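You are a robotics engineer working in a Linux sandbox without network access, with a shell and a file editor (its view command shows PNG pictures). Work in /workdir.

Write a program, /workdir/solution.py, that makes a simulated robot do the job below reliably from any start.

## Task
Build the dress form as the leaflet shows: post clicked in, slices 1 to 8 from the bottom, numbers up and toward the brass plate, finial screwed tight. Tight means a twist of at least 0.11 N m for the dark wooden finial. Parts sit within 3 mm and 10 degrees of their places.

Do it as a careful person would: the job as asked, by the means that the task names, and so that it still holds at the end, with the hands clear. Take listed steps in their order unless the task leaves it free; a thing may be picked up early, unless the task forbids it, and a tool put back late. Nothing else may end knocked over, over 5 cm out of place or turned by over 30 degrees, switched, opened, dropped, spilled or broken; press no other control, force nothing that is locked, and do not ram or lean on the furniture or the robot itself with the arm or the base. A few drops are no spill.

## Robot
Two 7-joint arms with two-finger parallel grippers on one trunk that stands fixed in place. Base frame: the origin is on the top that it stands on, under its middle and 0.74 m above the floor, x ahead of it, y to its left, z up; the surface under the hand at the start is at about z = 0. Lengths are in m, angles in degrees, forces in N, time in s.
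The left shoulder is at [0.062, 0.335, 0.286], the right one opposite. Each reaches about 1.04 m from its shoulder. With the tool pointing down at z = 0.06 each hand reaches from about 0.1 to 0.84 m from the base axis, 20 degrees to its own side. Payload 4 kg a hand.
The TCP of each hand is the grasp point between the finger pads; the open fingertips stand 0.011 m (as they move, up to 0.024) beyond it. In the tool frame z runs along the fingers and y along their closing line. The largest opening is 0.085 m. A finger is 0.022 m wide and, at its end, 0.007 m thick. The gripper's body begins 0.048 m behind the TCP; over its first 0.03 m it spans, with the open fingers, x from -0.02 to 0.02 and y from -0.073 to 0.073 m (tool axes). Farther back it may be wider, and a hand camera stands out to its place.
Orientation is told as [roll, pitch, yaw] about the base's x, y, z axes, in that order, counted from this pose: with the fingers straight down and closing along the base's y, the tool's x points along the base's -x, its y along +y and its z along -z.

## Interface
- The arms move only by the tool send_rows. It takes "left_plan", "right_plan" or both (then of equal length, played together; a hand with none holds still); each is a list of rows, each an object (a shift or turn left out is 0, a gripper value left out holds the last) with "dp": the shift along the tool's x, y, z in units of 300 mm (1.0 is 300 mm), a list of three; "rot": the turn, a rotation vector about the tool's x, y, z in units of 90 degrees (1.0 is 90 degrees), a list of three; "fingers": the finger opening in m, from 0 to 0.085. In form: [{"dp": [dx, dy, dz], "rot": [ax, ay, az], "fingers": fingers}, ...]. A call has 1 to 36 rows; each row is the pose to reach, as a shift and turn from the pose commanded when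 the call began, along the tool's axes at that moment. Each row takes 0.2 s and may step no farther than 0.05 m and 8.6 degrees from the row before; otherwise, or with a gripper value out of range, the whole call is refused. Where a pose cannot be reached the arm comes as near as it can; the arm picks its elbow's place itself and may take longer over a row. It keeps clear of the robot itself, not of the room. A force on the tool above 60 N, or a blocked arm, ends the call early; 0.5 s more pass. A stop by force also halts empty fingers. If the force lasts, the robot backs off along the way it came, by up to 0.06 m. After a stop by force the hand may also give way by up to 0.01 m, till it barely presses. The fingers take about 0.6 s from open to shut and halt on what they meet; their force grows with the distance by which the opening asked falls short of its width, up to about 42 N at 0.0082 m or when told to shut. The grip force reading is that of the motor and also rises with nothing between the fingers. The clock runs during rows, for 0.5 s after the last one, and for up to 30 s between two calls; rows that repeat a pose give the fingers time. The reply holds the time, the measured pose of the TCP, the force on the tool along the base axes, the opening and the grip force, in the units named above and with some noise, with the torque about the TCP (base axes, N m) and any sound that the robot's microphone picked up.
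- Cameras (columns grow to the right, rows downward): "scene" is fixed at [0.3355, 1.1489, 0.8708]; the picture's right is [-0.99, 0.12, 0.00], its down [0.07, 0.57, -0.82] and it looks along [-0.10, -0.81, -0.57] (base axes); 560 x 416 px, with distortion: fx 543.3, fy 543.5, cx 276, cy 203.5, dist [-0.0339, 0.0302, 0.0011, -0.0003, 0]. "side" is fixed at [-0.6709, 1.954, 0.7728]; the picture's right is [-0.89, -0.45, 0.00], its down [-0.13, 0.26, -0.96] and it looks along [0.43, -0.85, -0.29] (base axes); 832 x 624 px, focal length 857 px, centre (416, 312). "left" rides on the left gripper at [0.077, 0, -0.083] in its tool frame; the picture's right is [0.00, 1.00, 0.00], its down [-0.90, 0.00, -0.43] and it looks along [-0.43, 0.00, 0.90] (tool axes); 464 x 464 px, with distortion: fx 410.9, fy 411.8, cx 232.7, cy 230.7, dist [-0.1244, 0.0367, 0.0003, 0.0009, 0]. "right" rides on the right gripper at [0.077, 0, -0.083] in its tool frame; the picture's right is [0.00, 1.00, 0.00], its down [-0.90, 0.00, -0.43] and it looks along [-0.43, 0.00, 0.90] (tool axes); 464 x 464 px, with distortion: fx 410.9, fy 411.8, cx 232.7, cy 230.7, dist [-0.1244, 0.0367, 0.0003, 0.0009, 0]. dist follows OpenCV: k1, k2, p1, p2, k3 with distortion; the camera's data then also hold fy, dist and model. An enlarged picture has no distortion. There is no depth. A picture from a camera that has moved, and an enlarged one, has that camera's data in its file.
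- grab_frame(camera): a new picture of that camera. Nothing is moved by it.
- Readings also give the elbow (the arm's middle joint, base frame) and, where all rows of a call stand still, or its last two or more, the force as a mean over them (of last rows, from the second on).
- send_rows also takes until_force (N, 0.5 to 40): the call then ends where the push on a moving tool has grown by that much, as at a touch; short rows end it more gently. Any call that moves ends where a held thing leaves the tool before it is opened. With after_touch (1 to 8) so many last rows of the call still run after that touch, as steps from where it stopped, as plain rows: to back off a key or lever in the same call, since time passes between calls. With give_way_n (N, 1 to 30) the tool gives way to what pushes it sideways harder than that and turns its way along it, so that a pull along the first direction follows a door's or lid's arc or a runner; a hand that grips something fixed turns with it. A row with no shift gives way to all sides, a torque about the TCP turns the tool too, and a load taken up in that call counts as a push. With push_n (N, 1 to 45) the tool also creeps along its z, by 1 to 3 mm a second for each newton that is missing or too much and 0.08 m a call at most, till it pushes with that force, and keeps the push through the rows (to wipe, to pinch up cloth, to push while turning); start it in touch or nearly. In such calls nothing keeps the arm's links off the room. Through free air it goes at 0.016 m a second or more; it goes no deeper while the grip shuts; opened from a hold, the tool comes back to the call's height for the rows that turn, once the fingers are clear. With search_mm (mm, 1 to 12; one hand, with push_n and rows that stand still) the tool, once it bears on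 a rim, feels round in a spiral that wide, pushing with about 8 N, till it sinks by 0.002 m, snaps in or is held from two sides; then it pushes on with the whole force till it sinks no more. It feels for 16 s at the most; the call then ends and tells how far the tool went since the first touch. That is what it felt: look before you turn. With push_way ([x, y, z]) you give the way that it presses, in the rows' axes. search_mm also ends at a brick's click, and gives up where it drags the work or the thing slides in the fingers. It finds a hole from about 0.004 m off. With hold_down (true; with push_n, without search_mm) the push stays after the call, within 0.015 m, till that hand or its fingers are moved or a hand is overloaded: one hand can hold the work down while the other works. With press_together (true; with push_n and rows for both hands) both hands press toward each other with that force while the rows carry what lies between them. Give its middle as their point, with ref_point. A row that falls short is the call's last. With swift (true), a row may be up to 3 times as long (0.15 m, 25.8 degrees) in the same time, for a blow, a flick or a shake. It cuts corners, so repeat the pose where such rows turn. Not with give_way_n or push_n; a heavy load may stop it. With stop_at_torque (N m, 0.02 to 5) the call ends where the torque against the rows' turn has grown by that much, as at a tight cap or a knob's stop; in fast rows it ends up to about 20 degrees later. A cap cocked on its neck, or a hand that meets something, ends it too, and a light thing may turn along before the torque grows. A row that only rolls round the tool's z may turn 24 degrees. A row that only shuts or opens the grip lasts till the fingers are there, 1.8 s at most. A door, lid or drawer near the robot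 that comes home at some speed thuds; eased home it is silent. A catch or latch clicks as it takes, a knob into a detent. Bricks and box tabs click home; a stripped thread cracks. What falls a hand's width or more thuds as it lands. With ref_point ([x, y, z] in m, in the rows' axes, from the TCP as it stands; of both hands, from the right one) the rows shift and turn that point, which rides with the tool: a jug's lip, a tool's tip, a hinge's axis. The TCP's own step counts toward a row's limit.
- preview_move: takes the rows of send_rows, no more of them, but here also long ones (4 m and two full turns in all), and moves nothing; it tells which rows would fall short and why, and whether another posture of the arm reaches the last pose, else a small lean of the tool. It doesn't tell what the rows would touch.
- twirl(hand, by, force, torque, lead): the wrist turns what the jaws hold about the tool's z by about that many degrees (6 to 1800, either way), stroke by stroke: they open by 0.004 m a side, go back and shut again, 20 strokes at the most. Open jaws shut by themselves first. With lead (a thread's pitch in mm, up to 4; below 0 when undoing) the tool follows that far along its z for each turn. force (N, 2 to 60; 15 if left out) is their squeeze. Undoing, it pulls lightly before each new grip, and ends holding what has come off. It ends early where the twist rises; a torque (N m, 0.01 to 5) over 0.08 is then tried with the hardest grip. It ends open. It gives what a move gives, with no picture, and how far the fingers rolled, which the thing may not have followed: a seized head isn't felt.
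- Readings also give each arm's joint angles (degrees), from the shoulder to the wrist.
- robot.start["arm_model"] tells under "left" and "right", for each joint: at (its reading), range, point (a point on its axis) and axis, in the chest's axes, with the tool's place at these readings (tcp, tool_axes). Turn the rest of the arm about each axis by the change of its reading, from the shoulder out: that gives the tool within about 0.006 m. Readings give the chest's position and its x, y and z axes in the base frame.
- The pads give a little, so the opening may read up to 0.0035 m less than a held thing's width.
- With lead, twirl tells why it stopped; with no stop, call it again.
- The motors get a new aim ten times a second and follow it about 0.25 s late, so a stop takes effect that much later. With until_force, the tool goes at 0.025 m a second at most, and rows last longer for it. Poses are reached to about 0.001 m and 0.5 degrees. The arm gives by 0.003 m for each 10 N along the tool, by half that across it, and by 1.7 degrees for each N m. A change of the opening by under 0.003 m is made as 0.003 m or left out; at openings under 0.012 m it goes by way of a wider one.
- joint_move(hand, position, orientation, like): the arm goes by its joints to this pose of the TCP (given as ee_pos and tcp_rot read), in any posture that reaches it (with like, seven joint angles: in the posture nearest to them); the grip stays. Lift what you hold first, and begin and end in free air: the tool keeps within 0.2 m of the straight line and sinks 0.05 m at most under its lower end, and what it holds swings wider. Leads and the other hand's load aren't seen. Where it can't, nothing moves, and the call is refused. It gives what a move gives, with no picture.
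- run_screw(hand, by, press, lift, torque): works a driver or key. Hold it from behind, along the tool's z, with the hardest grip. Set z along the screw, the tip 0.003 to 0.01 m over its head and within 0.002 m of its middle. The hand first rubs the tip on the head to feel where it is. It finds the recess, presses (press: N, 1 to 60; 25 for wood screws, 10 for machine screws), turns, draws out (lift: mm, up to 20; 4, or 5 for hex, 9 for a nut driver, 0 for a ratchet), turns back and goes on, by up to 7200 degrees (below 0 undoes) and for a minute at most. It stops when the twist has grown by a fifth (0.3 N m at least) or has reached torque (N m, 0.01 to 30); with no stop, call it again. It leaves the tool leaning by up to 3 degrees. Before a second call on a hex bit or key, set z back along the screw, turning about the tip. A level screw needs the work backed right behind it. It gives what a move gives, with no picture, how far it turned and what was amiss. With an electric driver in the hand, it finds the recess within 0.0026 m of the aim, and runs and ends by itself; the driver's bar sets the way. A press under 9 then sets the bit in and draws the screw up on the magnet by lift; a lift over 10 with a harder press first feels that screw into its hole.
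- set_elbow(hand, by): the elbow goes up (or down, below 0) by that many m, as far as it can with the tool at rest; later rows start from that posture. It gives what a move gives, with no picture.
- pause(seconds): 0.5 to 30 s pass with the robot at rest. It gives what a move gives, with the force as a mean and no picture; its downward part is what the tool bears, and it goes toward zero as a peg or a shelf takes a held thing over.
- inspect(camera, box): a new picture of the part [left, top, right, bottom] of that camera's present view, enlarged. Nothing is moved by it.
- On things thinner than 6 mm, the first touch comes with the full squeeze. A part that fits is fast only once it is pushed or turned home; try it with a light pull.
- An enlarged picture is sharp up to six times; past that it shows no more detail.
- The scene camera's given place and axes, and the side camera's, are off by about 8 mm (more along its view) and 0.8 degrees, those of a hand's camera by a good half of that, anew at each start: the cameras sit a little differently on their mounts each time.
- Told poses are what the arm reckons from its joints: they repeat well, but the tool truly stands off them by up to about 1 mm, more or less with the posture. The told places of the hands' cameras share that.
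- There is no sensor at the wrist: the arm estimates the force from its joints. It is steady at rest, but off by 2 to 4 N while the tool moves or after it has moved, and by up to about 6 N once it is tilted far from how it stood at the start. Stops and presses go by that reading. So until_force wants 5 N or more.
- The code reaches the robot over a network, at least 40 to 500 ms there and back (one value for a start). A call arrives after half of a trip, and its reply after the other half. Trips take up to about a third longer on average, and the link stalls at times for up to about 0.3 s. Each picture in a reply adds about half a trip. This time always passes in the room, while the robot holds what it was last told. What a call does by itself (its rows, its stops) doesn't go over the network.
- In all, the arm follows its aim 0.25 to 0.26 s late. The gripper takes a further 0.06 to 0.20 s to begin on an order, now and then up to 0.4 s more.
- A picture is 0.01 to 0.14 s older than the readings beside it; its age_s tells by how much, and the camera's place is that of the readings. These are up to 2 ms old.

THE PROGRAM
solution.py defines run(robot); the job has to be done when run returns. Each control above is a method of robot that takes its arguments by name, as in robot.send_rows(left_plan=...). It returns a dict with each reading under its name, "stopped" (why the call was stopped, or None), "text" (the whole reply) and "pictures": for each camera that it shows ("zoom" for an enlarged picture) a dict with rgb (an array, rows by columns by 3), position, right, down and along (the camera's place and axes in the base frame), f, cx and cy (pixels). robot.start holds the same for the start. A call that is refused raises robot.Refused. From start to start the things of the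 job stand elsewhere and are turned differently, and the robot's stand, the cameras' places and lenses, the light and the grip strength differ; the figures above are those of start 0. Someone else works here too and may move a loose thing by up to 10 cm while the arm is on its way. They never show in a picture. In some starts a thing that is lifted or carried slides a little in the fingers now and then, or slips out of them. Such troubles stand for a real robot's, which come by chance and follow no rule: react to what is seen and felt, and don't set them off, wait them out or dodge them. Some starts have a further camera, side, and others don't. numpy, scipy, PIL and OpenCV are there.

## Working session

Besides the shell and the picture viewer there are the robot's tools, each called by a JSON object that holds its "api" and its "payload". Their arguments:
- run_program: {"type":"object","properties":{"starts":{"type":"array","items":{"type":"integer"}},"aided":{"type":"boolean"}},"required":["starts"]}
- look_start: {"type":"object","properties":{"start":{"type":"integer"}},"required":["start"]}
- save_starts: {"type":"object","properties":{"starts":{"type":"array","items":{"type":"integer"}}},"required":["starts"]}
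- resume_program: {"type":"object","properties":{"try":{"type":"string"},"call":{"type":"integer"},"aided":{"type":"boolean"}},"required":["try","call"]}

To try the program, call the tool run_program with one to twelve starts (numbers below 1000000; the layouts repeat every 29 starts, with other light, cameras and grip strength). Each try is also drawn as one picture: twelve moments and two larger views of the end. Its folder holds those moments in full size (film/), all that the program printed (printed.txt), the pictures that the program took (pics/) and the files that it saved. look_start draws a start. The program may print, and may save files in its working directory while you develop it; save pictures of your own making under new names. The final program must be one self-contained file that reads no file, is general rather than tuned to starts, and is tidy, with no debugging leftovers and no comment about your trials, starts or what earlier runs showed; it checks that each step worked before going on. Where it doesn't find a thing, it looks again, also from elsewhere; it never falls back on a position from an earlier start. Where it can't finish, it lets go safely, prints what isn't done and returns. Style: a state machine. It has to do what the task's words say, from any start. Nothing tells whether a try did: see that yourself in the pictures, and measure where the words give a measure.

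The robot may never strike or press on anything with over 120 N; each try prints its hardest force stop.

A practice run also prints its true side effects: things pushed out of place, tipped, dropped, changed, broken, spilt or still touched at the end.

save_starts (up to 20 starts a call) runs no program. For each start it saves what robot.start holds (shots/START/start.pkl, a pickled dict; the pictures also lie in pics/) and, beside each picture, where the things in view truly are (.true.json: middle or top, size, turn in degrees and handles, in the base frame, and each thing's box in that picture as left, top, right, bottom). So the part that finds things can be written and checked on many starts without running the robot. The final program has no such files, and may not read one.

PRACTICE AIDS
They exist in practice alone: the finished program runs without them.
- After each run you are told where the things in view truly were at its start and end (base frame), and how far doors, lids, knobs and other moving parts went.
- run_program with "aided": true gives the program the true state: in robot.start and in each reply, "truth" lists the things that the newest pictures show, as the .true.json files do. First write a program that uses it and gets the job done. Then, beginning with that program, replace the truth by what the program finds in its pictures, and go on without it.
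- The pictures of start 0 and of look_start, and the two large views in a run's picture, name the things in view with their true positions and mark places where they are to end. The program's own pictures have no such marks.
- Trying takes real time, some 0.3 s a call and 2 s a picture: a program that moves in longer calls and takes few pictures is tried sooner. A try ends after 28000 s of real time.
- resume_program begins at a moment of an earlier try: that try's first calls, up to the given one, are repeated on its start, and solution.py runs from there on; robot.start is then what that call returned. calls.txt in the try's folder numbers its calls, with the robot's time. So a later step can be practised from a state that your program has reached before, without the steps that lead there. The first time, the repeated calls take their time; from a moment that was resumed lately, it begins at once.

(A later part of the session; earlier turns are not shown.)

View /workdir/ends046.png

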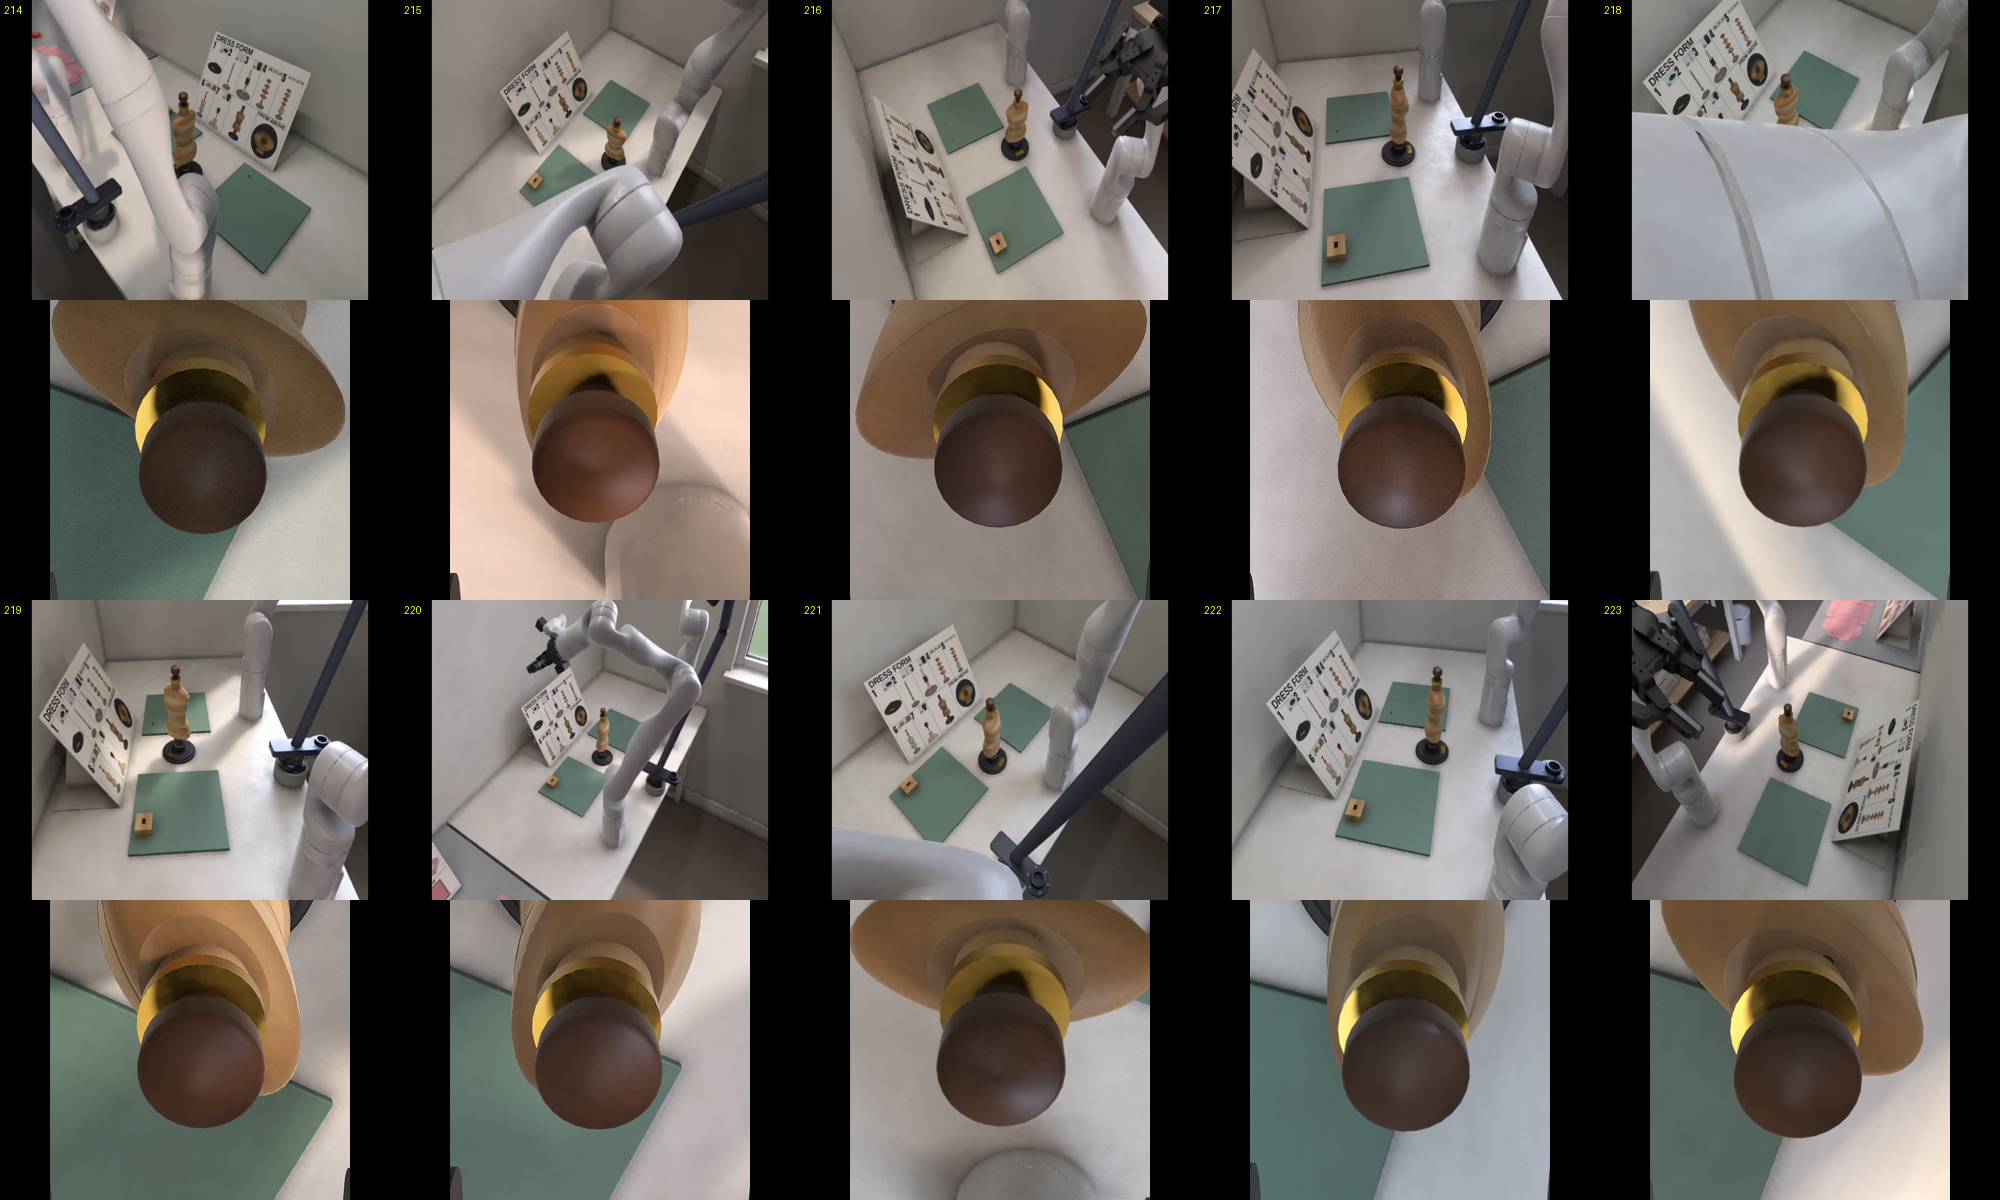

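{"api": "run_program", "payload": {"starts": [224,225,226,227,228,229,230,231,232]}}

```text
start 224: the program ran to its end; ended at 1309 s after 517 calls; force stops 0; side effects: none; picture: runs/047_start224/film.png
truly, at the start (base frame, m): dress form foot middle [0.256, -0.129, 0.014], turned 4.0 degrees; long dark sleeve middle [0.519, 0.174, 0.015], turned -95.0 degrees; dress form slice middle [0.215, -0.39, 0.015], turned -172.0 degrees; dress form slice middle [0.362, 0.194, 0.017], turned 59.0 degrees; dress form slice middle [0.271, 0.033, 0.017], turned -82.0 degrees; dress form slice middle [0.361, -0.292, 0.017], turned -100.0 degrees; dress form slice middle [0.246, 0.144, 0.017], turned -40.0 degrees; dress form slice middle [0.324, -0.417, 0.017], turned 95.0 degrees; dress form slice middle [0.359, 0.032, 0.017], turned -86.0 degrees; dress form slice middle [0.274, -0.262, 0.017], turned -121.0 degrees; short pale neck middle [0.466, -0.458, 0.017], turned 149.0 degrees; brass neck disc middle [0.483, -0.338, 0.012], turned 30.0 degrees; flat metal post middle [0.49, 0.091, 0.015], turned 0.0 degrees; dark wooden finial middle [0.403, -0.226, 0.022], turned -98.0 degrees; dress form leaflet middle [0.631, -0.141, 0.133], turned -88.0 degrees; post board middle [0.358, 0.095, 0.016], turned -90.0 degrees
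truly, at the end (base frame, m): dress form foot middle [0.256, -0.129, 0.014], turned 0.0 degrees; long dark sleeve middle [0.256, -0.129, 0.05], turned -147.0 degrees; dress form slice middle [0.257, -0.129, 0.077], turned 0.0 degrees; dress form slice middle [0.256, -0.129, 0.095], turned -1.0 degrees; dress form slice middle [0.256, -0.129, 0.113], turned 0.0 degrees; dress form slice middle [0.257, -0.131, 0.131], turned -1.0 degrees; dress form slice middle [0.256, -0.134, 0.149], turned -1.0 degrees; dress form slice middle [0.256, -0.133, 0.166], turned 0.0 degrees; dress form slice middle [0.256, -0.133, 0.184], turned -1.0 degrees; dress form slice middle [0.256, -0.129, 0.202], turned 0.0 degrees; short pale neck middle [0.256, -0.129, 0.22], turned -112.0 degrees; brass neck disc middle [0.256, -0.13, 0.233], turned 51.0 degrees; flat metal post middle [0.256, -0.129, 0.128], turned 0.0 degrees; dark wooden finial middle [0.256, -0.129, 0.254], turned 142.0 degrees
post: it is not seen in the fingers
post: it is not seen in the fingers
post: it has shifted too far in the fingers
slice 1: the fingers did not get hold of it
The dress form is built.

start 225: the program ran to its end; ended at 1082 s after 451 calls; force stops 0; side effects: none; picture: runs/047_start225/film.png
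truly, at the start (base frame, m): dress form foot middle [0.235, -0.132, 0.014], turned 154.0 degrees; long dark sleeve middle [0.423, -0.006, 0.026], turned 12.0 degrees; dress form slice middle [0.245, -0.464, 0.017], turned 158.0 degrees; dress form slice middle [0.362, 0.194, 0.017], turned -148.0 degrees; dress form slice middle [0.225, 0.045, 0.017], turned -91.0 degrees; dress form slice middle [0.353, -0.269, 0.017], turned 33.0 degrees; dress form slice middle [0.236, 0.184, 0.017], turned -14.0 degrees; dress form slice middle [0.366, -0.381, 0.017], turned -166.0 degrees; dress form slice middle [0.359, 0.032, 0.017], turned -86.0 degrees; dress form slice middle [0.27, -0.292, 0.017], turned -84.0 degrees; short pale neck middle [0.469, -0.215, 0.014], turned -137.0 degrees; brass neck disc middle [0.46, -0.32, 0.012], turned 68.0 degrees; flat metal post middle [0.491, 0.017, 0.015], turned -161.0 degrees; dark wooden finial middle [0.447, -0.437, 0.022], turned -14.0 degrees; dress form leaflet middle [0.623, -0.13, 0.133], turned -90.0 degrees; post board middle [0.358, 0.095, 0.016], turned -90.0 degrees
truly, at the end (base frame, m): dress form foot middle [0.235, -0.132, 0.014], turned 155.0 degrees; long dark sleeve middle [0.235, -0.132, 0.05], turned 8.0 degrees; dress form slice middle [0.235, -0.132, 0.077], turned 154.0 degrees; dress form slice middle [0.235, -0.133, 0.095], turned 154.0 degrees; dress form slice middle [0.235, -0.133, 0.113], turned 154.0 degrees; dress form slice middle [0.237, -0.131, 0.131], turned 155.0 degrees; dress form slice middle [0.237, -0.129, 0.149], turned 155.0 degrees; dress form slice middle [0.237, -0.128, 0.166], turned 154.0 degrees; dress form slice middle [0.237, -0.13, 0.184], turned 154.0 degrees;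 dress form slice middle [0.236, -0.132, 0.202], turned 154.0 degrees; short pale neck middle [0.235, -0.133, 0.22], turned 166.0 degrees; brass neck disc middle [0.236, -0.132, 0.233], turned 57.0 degrees; flat metal post middle [0.235, -0.132, 0.128], turned -25.0 degrees; dark wooden finial middle [0.235, -0.132, 0.254], turned -134.0 degrees
The dress form is built.

start 226: the program ran to its end; ended at 956 s after 408 calls; force stops 0; side effects: none; picture: runs/047_start226/film.png
truly, at the start (base frame, m): dress form foot middle [0.256, -0.077, 0.014], turned -74.0 degrees; long dark sleeve middle [0.511, 0.15, 0.015], turned 95.0 degrees; dress form slice middle [0.24, -0.375, 0.017], turned 142.0 degrees; dress form slice middle [0.362, 0.205, 0.017], turned 90.0 degrees; dress form slice middle [0.272, 0.08, 0.017], turned -82.0 degrees; dress form slice middle [0.35, -0.213, 0.017], turned 137.0 degrees; dress form slice middle [0.267, 0.205, 0.017], turned -96.0 degrees; dress form slice middle [0.374, -0.386, 0.017], turned 2.0 degrees; dress form slice middle [0.36, 0.079, 0.017], turned -86.0 degrees; dress form slice middle [0.27, -0.243, 0.017], turned -84.0 degrees; short pale neck middle [0.478, -0.392, 0.017], turned 21.0 degrees; brass neck disc middle [0.438, -0.282, 0.012], turned -33.0 degrees; flat metal post middle [0.446, 0.015, 0.015], turned -90.0 degrees; dark wooden finial middle [0.42, -0.097, 0.013], turned -14.0 degrees; post board middle [0.359, 0.142, 0.016], turned -90.0 degrees; dress form leaflet middle [0.632, -0.084, 0.133], turned -90.0 degrees
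truly, at the end (base frame, m): dress form foot middle [0.258, -0.074, 0.014], turned -80.0 degrees; long dark sleeve middle [0.258, -0.074, 0.05], turned -44.0 degrees; dress form slice middle [0.26, -0.074, 0.077], turned -80.0 degrees; dress form slice middle [0.259, -0.075, 0.095], turned -80.0 degrees; dress form slice middle [0.26, -0.075, 0.113], turned -81.0 degrees; dress form slice middle [0.257, -0.075, 0.131], turned -81.0 degrees; dress form slice middle [0.254, -0.075, 0.149], turned -79.0 degrees; dress form slice middle [0.254, -0.075, 0.167], turned -79.0 degrees; dress form slice middle [0.255, -0.075, 0.185], turned -80.0 degrees; dress form slice middle [0.258, -0.074, 0.203], turned -80.0 degrees; short pale neck middle [0.258, -0.074, 0.221], turned 81.0 degrees; brass neck disc middle [0.258, -0.075, 0.234], turned -46.0 degrees; flat metal post middle [0.258, -0.074, 0.128], turned 100.0 degrees; dark wooden finial middle [0.258, -0.074, 0.255], turned -155.0 degrees
finial: it does not lie where it did
The dress form is built.

start 227: the program ran to its end; ended at 1045 s after 464 calls; force stops 0; side effects: none; picture: runs/047_start227/film.png
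truly, at the start (base frame, m): dress form foot middle [0.226, -0.234, 0.014], turned 5.0 degrees; long dark sleeve middle [0.472, -0.099, 0.026], turned 137.0 degrees; dress form slice middle [0.239, -0.521, 0.017], turned 163.0 degrees; dress form slice middle [0.361, 0.102, 0.017], turned 105.0 degrees; dress form slice middle [0.271, -0.067, 0.017], turned -82.0 degrees; dress form slice middle [0.37, -0.439, 0.017], turned 77.0 degrees; dress form slice middle [0.259, 0.111, 0.017], turned 84.0 degrees; dress form slice middle [0.358, -0.545, 0.017], turned 0.0 degrees; dress form slice middle [0.359, -0.068, 0.017], turned -86.0 degrees; dress form slice middle [0.224, -0.384, 0.016], turned -75.0 degrees; short pale neck middle [0.481, -0.596, 0.013], turned -53.0 degrees; brass neck disc middle [0.451, -0.488, 0.012], turned 118.0 degrees; flat metal post middle [0.476, -0.035, 0.015], turned -149.0 degrees; dark wooden finial middle [0.447, -0.333, 0.022], turned 55.0 degrees; post board middle [0.358, -0.005, 0.016], turned -90.0 degrees; finial board middle [0.358, -0.455, 0.009], turned -90.0 degrees
truly, at the end (base frame, m): dress form foot middle [0.226, -0.234, 0.014], turned 5.0 degrees; long dark sleeve middle [0.226, -0.234, 0.05], turned -28.0 degrees; dress form slice middle [0.225, -0.233, 0.077], turned 6.0 degrees; dress form slice middle [0.226, -0.233, 0.095], turned 5.0 degrees; dress form slice middle [0.225, -0.232, 0.113], turned 6.0 degrees; dress form slice middle [0.226, -0.235, 0.131], turned 6.0 degrees; dress form slice middle [0.226, -0.238, 0.149], turned 6.0 degrees; dress form slice middle [0.226, -0.238, 0.167], turned 7.0 degrees; dress form slice middle [0.226, -0.237, 0.185], turned 5.0 degrees; dress form slice middle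 [0.226, -0.234, 0.203], turned 6.0 degrees; short pale neck middle [0.226, -0.234, 0.221], turned -40.0 degrees; brass neck disc middle [0.225, -0.233, 0.234], turned 137.0 degrees; flat metal post middle [0.226, -0.234, 0.128], turned 6.0 degrees; dark wooden finial middle [0.226, -0.234, 0.255], turned -29.0 degrees
sleeve: it slipped out of the fingers
slice 1: it slipped out of the fingers
The dress form is built.

start 228: the program ran to its end; ended at 1022 s after 461 calls; force stops 0; side effects: none; picture: runs/047_start228/film.png
truly, at the start (base frame, m): dress form foot middle [0.326, -0.061, 0.014], turned -90.0 degrees; long dark sleeve middle [0.468, 0.051, 0.026], turned -74.0 degrees; dress form slice middle [0.237, -0.399, 0.017], turned 155.0 degrees; dress form slice middle [0.34, 0.241, 0.017], turned -157.0 degrees; dress form slice middle [0.268, 0.103, 0.017], turned -110.0 degrees; dress form slice middle [0.372, -0.284, 0.017], turned 99.0 degrees; dress form slice middle [0.214, 0.238, 0.015], turned -150.0 degrees; dress form slice middle [0.351, -0.405, 0.017], turned 82.0 degrees; dress form slice middle [0.359, 0.082, 0.017], turned -86.0 degrees; dress form slice middle [0.271, -0.239, 0.017], turned 129.0 degrees; short pale neck middle [0.496, -0.444, 0.015], turned -8.0 degrees; brass neck disc middle [0.48, -0.35, 0.012], turned -171.0 degrees; flat metal post middle [0.489, 0.198, 0.015], turned -161.0 degrees; dark wooden finial middle [0.509, -0.138, 0.013], turned -95.0 degrees; dress form leaflet middle [0.623, -0.08, 0.133], turned -90.0 degrees; post board middle [0.358, 0.145, 0.016], turned -90.0 degrees
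truly, at the end (base frame, m): dress form foot middle [0.326, -0.06, 0.014], turned -97.0 degrees; long dark sleeve middle [0.326, -0.061, 0.05], turned -91.0 degrees; dress form slice middle [0.326, -0.061, 0.077], turned -96.0 degrees; dress form slice middle [0.327, -0.061, 0.095], turned -96.0 degrees; dress form slice middle [0.326, -0.061, 0.113], turned -97.0 degrees; dress form slice middle [0.324, -0.061, 0.131], turned -97.0 degrees; dress form slice middle [0.321, -0.06, 0.149], turned -97.0 degrees; dress form slice middle [0.322, -0.061, 0.166], turned -97.0 degrees; dress form slice middle [0.323, -0.06, 0.184], turned -97.0 degrees; dress form slice middle [0.326, -0.061, 0.202], turned -97.0 degrees; short pale neck middle [0.326, -0.06, 0.22], turned 51.0 degrees; brass neck disc middle [0.326, -0.06, 0.233], turned -131.0 degrees; flat metal post middle [0.326, -0.06, 0.128], turned 83.0 degrees; dark wooden finial middle [0.326, -0.06, 0.254], turned 168.0 degrees
slice 4: the fingers did not get hold of it
The dress form is built.

start 229: the program ran to its end; ended at 693 s after 354 calls; force stops 0; side effects: none; picture: runs/047_start229/film.png
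truly, at the start (base frame, m): dress form foot middle [0.316, -0.081, 0.014], turned -179.0 degrees; long dark sleeve middle [0.473, 0.262, 0.026], turned -19.0 degrees; dress form slice middle [0.253, -0.413, 0.017], turned 143.0 degrees; dress form slice middle [0.361, 0.207, 0.017], turned 90.0 degrees; dress form slice middle [0.241, 0.057, 0.017], turned 32.0 degrees; dress form slice middle [0.361, -0.242, 0.017], turned -100.0 degrees; dress form slice middle [0.265, 0.167, 0.017], turned 15.0 degrees; dress form slice middle [0.39, -0.358, 0.017], turned -67.0 degrees; dress form slice middle [0.411, 0.06, 0.017], turned 115.0 degrees; dress form slice middle [0.27, -0.243, 0.017], turned -84.0 degrees; short pale neck middle [0.487, -0.406, 0.017], turned -41.0 degrees; brass neck disc middle [0.462, -0.162, 0.008], turned 70.0 degrees; flat metal post middle [0.451, 0.205, 0.132], turned -90.0 degrees; dark wooden finial middle [0.477, -0.292, 0.022], turned -55.0 degrees; dress form leaflet middle [0.615, -0.106, 0.133], turned -91.0 degrees; finial board middle [0.358, -0.305, 0.009], turned -90.0 degrees
truly, at the end (base frame, m): 
slice 2: the fingers did not get hold of it
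slice 3: the left arm was stopped on its way: stopped (left hand): the held thing left the tool; the commanded pose is now the measured one
slice 3: there is no way to take it
slice 3: it is hemmed in
slice 3: it is hemmed in
slice 3: there is no way to take it
slice 3: there is no way to take it
slice 3: there is no way to take it
slice 3: there is no way to take it
slice 3: there is no way to take it
slice 3: there is no way to take it
slice 3: there is no way to take it
slice 3: there is no way to take it
Not done: slice 3, slice 4, slice 5, slice 6, slice 7, slice 8, neck, disc, finial, tightening the finial

start 230: the program ran to its end; ended at 1172 s after 514 calls; force stops 0; side effects: none; picture: runs/047_start230/film.png
truly, at the start (base frame, m): dress form foot middle [0.308, 0.03, 0.014], turned 94.0 degrees; long dark sleeve middle [0.474, 0.183, 0.026], turned -141.0 degrees; dress form slice middle [0.263, -0.299, 0.017], turned 113.0 degrees; dress form slice middle [0.359, 0.33, 0.017], turned 92.0 degrees; dress form slice middle [0.249, 0.227, 0.017], turned -97.0 degrees; dress form slice middle [0.39, -0.11, 0.017], turned 77.0 degrees; dress form slice middle [0.264, 0.327, 0.017], turned -94.0 degrees; dress form slice middle [0.366, -0.268, 0.017], turned 82.0 degrees; dress form slice middle [0.361, 0.204, 0.017], turned -84.0 degrees; dress form slice middle [0.243, -0.116, 0.017], turned -154.0 degrees; short pale neck middle [0.449, -0.344, 0.014], turned -1.0 degrees; brass neck disc middle [0.498, -0.257, 0.009], turned -8.0 degrees; flat metal post middle [0.49, 0.351, 0.015], turned 89.0 degrees; dark wooden finial middle [0.47, -0.126, 0.022], turned 165.0 degrees; dress form leaflet middle [0.623, 0.029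, 0.133], turned -91.0 degrees; finial board middle [0.358, -0.205, 0.009], turned -90.0 degrees
truly, at the end (base frame, m): dress form foot middle [0.309, 0.029, 0.014], turned 90.0 degrees; long dark sleeve middle [0.308, 0.029, 0.05], turned -175.0 degrees; dress form slice middle [0.308, 0.03, 0.077], turned 92.0 degrees; dress form slice middle [0.308, 0.03, 0.095], turned 90.0 degrees; dress form slice middle [0.308, 0.03, 0.113], turned 90.0 degrees; dress form slice middle [0.311, 0.03, 0.131], turned 90.0 degrees; dress form slice middle [0.313, 0.03, 0.149], turned 91.0 degrees; dress form slice middle [0.313, 0.03, 0.166], turned 91.0 degrees; dress form slice middle [0.312, 0.03, 0.184], turned 90.0 degrees; dress form slice middle [0.309, 0.029, 0.202], turned 88.0 degrees; short pale neck middle [0.309, 0.03, 0.22], turned 94.0 degrees; brass neck disc middle [0.308, 0.03, 0.233], turned 17.0 degrees; flat metal post middle [0.309, 0.029, 0.128], turned -90.0 degrees; dark wooden finial middle [0.309, 0.029, 0.254], turned 9.0 degrees
post: it slipped out of the fingers
sleeve: the fingers did not get hold of it
sleeve: the left arm was stopped on its way: stopped (left hand): the held thing left the tool; the commanded pose is now the measured one
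The dress form is built.

start 231: the program ran to its end; ended at 1466 s after 586 calls; force stops 0; side effects: none; picture: runs/047_start231/film.png
truly, at the start (base frame, m): dress form foot middle [0.254, -0.079, 0.014], turned 172.0 degrees; long dark sleeve middle [0.373, 0.042, 0.026], turned 82.0 degrees; dress form slice middle [0.18, -0.393, 0.017], turned -140.0 degrees; dress form slice middle [0.293, 0.256, 0.017], turned -103.0 degrees; dress form slice middle [0.263, 0.073, 0.017], turned -86.0 degrees; dress form slice middle [0.31, -0.231, 0.017], turned -101.0 degrees; dress form slice middle [0.166, 0.169, 0.014], turned -94.0 degrees; dress form slice middle [0.32, -0.346, 0.017], turned -154.0 degrees; dress form slice middle [0.359, 0.115, 0.017], turned -172.0 degrees; dress form slice middle [0.23, -0.235, 0.017], turned -82.0 degrees; short pale neck middle [0.415, -0.418, 0.017], turned 151.0 degrees; brass neck disc middle [0.426, -0.367, 0.012], turned 166.0 degrees; flat metal post middle [0.454, 0.211, 0.01], turned 1.0 degrees; dark wooden finial middle [0.422, -0.264, 0.022], turned -134.0 degrees; dress form leaflet middle [0.577, -0.045, 0.133], turned -91.0 degrees; post board middle [0.308, 0.145, 0.016], turned -90.0 degrees
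truly, at the end (base frame, m): dress form foot middle [0.253, -0.08, 0.014], turned 168.0 degrees; long dark sleeve middle [0.254, -0.08, 0.05], turned 50.0 degrees; dress form slice middle [0.252, -0.08, 0.077], turned 167.0 degrees; dress form slice middle [0.252, -0.081, 0.095], turned 167.0 degrees; dress form slice middle [0.252, -0.08, 0.113], turned 167.0 degrees; dress form slice middle [0.253, -0.078, 0.131], turned 167.0 degrees; dress form slice middle [0.253, -0.076, 0.149], turned 167.0 degrees; dress form slice middle [0.254, -0.075, 0.167], turned 166.0 degrees; dress form slice middle [0.253, -0.076, 0.185], turned 166.0 degrees; dress form slice middle [0.253, -0.079, 0.203], turned 168.0 degrees; short pale neck middle [0.252, -0.079, 0.221], turned -142.0 degrees; brass neck disc middle [0.252, -0.079, 0.234], turned -158.0 degrees; flat metal post middle [0.253, -0.08, 0.128], turned 167.0 degrees; dark wooden finial middle [0.253, -0.08, 0.255], turned -147.0 degrees
slice 5: the right arm was stopped on its way: stopped (right hand): the held thing left the tool; the commanded pose is now the measured one
disc: it does not go in
finial: it does not lie where it did
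The dress form is built.

start 232: the program ran to its end; ended at 1001 s after 432 calls; force stops 0; side effects: none; picture: runs/047_start232/film.png
truly, at the start (base frame, m): dress form foot middle [0.239, -0.011, 0.014], turned -92.0 degrees; long dark sleeve middle [0.415, 0.346, 0.015], turned -174.0 degrees; dress form slice middle [0.271, -0.317, 0.017], turned -90.0 degrees; dress form slice middle [0.361, 0.257, 0.017], turned 90.0 degrees; dress form slice middle [0.263, 0.17, 0.017], turned 79.0 degrees; dress form slice middle [0.35, -0.167, 0.017], turned 15.0 degrees; dress form slice middle [0.24, 0.309, 0.017], turned -10.0 degrees; dress form slice middle [0.366, -0.318, 0.017], turned 82.0 degrees; dress form slice middle [0.359, 0.132, 0.017], turned -86.0 degrees; dress form slice middle [0.222, -0.207, 0.016], turned 168.0 degrees; short pale neck middle [0.337, -0.442, 0.009], turned -109.0 degrees; brass neck disc middle [0.449, -0.225, 0.012], turned -140.0 degrees; flat metal post middle [0.438, 0.09, 0.017], turned -90.0 degrees; dark wooden finial middle [0.441, -0.156, 0.022], turned 83.0 degrees; dress form leaflet middle [0.619, -0.076, 0.133], turned -87.0 degrees; finial board middle [0.358, -0.255, 0.009], turned -90.0 degrees
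truly, at the end (base frame, m): dress form foot middle [0.239, -0.01, 0.014], turned -93.0 degrees; long dark sleeve middle [0.238, -0.01, 0.05], turned 40.0 degrees; dress form slice middle [0.24, -0.011, 0.077], turned -94.0 degrees; dress form slice middle [0.24, -0.011, 0.095], turned -95.0 degrees; dress form slice middle [0.24, -0.011, 0.113], turned -95.0 degrees; dress form slice middle [0.237, -0.01, 0.131], turned -94.0 degrees; dress form slice middle [0.235, -0.01, 0.149], turned -94.0 degrees; dress form slice middle [0.234, -0.01, 0.166], turned -94.0 degrees; dress form slice middle [0.236, -0.01, 0.184], turned -94.0 degrees; dress form slice middle [0.239, -0.01, 0.202], turned -96.0 degrees; short pale neck middle [0.239, -0.01, 0.22], turned 172.0 degrees; brass neck disc middle [0.238, -0.01, 0.233], turned 168.0 degrees; flat metal post middle [0.239, -0.01, 0.128], turned 86.0 degrees; dark wooden finial middle [0.239, -0.01, 0.254], turned -39.0 degrees
slice 3: it does not lie where it did
The dress form is built.
```

```bash
cd /workdir && ls runs/047_start229 && ls runs/047_start229/pics | grep png | tail -60 | tr '\n' ' '; sed -n '190,360p' runs/047_start229/calls.txt | awk '{printf "%s %s %s | ", $1,$2,$4}'; cat sh2.py; cat mk.sh; cat lg.sh; wc -l src/*
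```

```text
calls.txt
film
film.png
pics
printed.txt
solution.py
270_zoom.png 271_zoom.png 274_zoom.png 275_zoom.png 277_zoom.png 278_zoom.png 280_zoom.png 281_zoom.png 283_zoom.png 284_zoom.png 287_zoom.png 288_zoom.png 290_zoom.png 291_zoom.png 302_zoom.png 303_zoom.png 305_zoom.png 306_zoom.png 316_zoom.png 317_zoom.png 319_zoom.png 320_zoom.png 329_zoom.png 330_zoom.png 332_zoom.png 333_zoom.png 337_zoom.png 344_zoom.png 349_zoom.png 351_zoom.png 352_zoom.png 354_zoom.png 355_zoom.png 358_zoom.png 359_zoom.png 361_zoom.png 362_zoom.png 364_zoom.png 365_zoom.png 366_zoom.png 368_zoom.png 369_zoom.png 371_zoom.png 372_zoom.png 373_zoom.png 375_zoom.png 376_zoom.png 377_zoom.png 379_zoom.png 380_zoom.png 383_zoom.png 384_zoom.png 386_zoom.png 387_zoom.png 389_zoom.png 390_zoom.png 392_zoom.png 393_zoom.png 395_zoom.png 396_zoom.png 190 399.0 inspect | 191 400.4 send_rows | 192 402.8 send_rows | 193 404.1 send_rows | 194 405.9 send_rows | 195 406.1 inspect | 196 409.2 joint_move | 197 411.3 joint_move | 198 411.5 inspect | 199 412.0 inspect | 200 414.0 send_rows | 201 414.1 inspect | 202 415.6 send_rows | 203 420.6 send_rows | 204 426.7 send_rows | 205 428.2 send_rows | 206 429.8 send_rows | 207 430.0 inspect | 208 431.8 send_rows | 209 434.8 joint_move | 210 437.9 joint_move | 211 441.3 joint_move | 212 444.8 joint_move | 213 444.9 inspect | 214 446.2 send_rows | 215 448.5 send_rows | 216 449.7 send_rows | 217 451.8 send_rows | 218 452.0 inspect | 219 456.5 joint_move | 220 459.8 joint_move | 221 461.1 send_rows | 222 465.4 joint_move | 223 465.6 inspect | 224 466.3 inspect | 225 466.5 inspect | 226 469.6 joint_move | 227 469.7 inspect | 228 470.0 inspect | 229 470.2 inspect | 230 475.0 joint_move | 231 475.1 inspect | 232 475.9 inspect | 233 478.6 joint_move | 234 478.7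 inspect | 235 479.0 inspect | 236 482.3 joint_move | 237 482.5 inspect | 238 483.3 inspect | 239 485.6 joint_move | 240 485.8 inspect | 241 486.0 inspect | 242 489.1 joint_move | 243 489.3 inspect | 244 490.1 inspect | 245 492.7 joint_move | 246 492.9 inspect | 247 493.1 inspect | 248 498.6 joint_move | 249 502.1 joint_move | 250 502.3 inspect | 251 503.0 inspect | 252 505.1 joint_move | 253 505.3 inspect | 254 505.6 inspect | 255 507.9 send_rows | 256 510.3 joint_move | 257 513.4 joint_move | 258 516.4 joint_move | 259 517.5 send_rows | 260 520.4 send_rows | 261 521.9 send_rows | 262 523.1 send_rows | 263 526.1 joint_move | 264 526.2 inspect | 265 527.0 inspect | 266 529.6 joint_move | 267 529.7 inspect | 268 530.0 inspect | 269 532.3 send_rows | 270 534.9 joint_move | 271 537.3 joint_move | 272 538.4 send_rows | 273 541.3 send_rows | 274 544.6 send_rows | 275 546.3 send_rows | 276 548.9 joint_move | 277 549.1 inspect | 278 550.0 inspect | 279 552.4 joint_move | 280 552.6 inspect | 281 552.8 inspect | 282 555.2 send_rows | 283 557.7 joint_move | 284 558.8 send_rows | 285 561.5 send_rows | 286 564.8 send_rows | 287 566.1 send_rows | 288 569.5 joint_move | 289 569.7 inspect | 290 570.4 inspect | 291 572.9 joint_move | 292 573.0 inspect | 293 573.3 inspect | 294 594.6 send_rows | 295 598.1 joint_move | 296 598.3 inspect | 297 599.6 send_rows | 298 601.9 send_rows | 299 603.3 send_rows | 300 605.2 send_rows | 301 608.3 joint_move | 302 609.4 joint_move | 303 609.6 inspect | 304 610.8 send_rows | 305 612.8 send_rows | 306 614.3 send_rows | 307 615.6 send_rows | 308 615.7 inspect | 309 621.9 joint_move | 310 622.1 inspect | 311 622.6 inspect | 312 625.2 joint_move | 313 625.4 inspect | 314 625.7 inspect | 315 631.8 joint_move | 316 632.0 inspect | 317 632.5 inspect | 318 635.3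 joint_move | 319 635.5 inspect | 320 635.8 inspect | 321 642.0 joint_move | 322 642.1 inspect | 323 642.7 inspect | 324 642.9 inspect | 325 645.3 joint_move | 326 645.5 inspect | 327 645.7 inspect | 328 652.6 joint_move | 329 652.7 inspect | 330 653.2 inspect | 331 653.4 inspect | 332 656.0 joint_move | 333 656.2 inspect | 334 656.4 inspect | 335 656.7 inspect | 336 663.3 joint_move | 337 663.5 inspect | 338 664.0 inspect | 339 666.5 joint_move | 340 666.7 inspect | 341 666.9 inspect | 342 672.6 joint_move | 343 672.8 inspect | 344 673.4 inspect | 345 675.8 joint_move | 346 676.0 inspect | 347 676.2 inspect | 348 682.0 joint_move | 349 682.2 inspect | 350 682.7 inspect | 351 685.3 joint_move | 352 685.5 inspect | 353 685.7 inspect | 354 693.3 joint_move | import sys,glob
from PIL import Image, ImageDraw
def sheet(run,lo,hi,out,W=300,cols=5):
    ps=[p for p in sorted(glob.glob(f'/workdir/runs/{run}/pics/*.png'),key=lambda p:int(p.split('/')[-1].split('_')[0])) if lo<=int(p.split('/')[-1].split('_')[0])<=hi and 'zoom' in p]
    rows=(len(ps)+cols-1)//cols
    S=Image.new('RGB',(W*cols,W*rows),'black'); d=ImageDraw.Draw(S)
    for i,p in enumerate(ps):
        im=Image.open(p).convert('RGB'); im.thumbnail((W,W)); x=(i%cols)*W; y=(i//cols)*W
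        S.paste(im,(x,y)); d.text((x+4,y+4),p.split('/')[-1],fill='yellow')
    S.save(out); print(len(ps))
if __name__=='__main__': sheet(sys.argv[1],int(sys.argv[2]),int(sys.argv[3]),sys.argv[4])
#!/bin/bash
cd /workdir; cat src/[a-z]_*.py src/dev.py $1 > solution.py; python3 -m py_compile solution.py && date
#!/bin/bash
# lg.sh run start [from-pattern] [lines]
f=$(ls -d /workdir/runs/$1_start$2)/log.txt
sed -n "/${3:-PLAN}/,\$p" $f | grep -v ' inspect ' | sed -E "s/ q \[[^]]*\]//; s/  +/ /g; s/'push_way': \[[^]]*\],?//; s/([0-9]\.[0-9]{4})[0-9]+/\1/g" | head -${4:-60} | cut -c1-${5:-330}
   154 src/a_geometry.py
   133 src/b_kinematics.py
   226 src/c_arm.py
   106 src/d_camera.py
    66 src/dev.py
   132 src/e_shapes.py
   130 src/f_fitting.py
   310 src/g_finding.py
   146 src/h_table.py
   157 src/i_looking.py
   307 src/j_planning.py
   443 src/k_job.py
  2310 total
```

View /workdir/runs/047_start229/film.png

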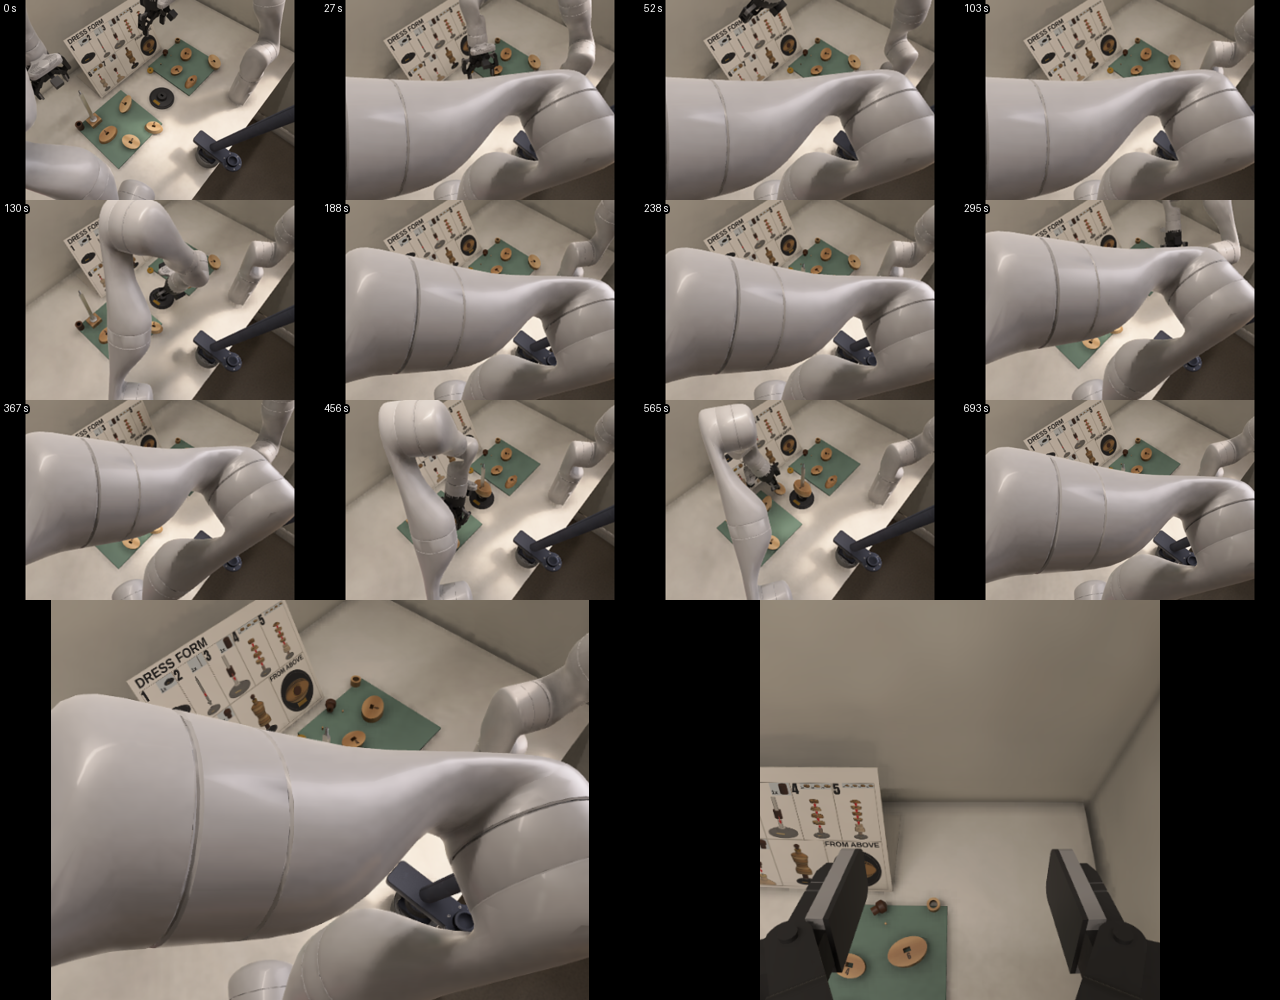

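```bash
cd /workdir && python3 sh2.py 047_start229 245 360 s229.png
```

```text
45
```

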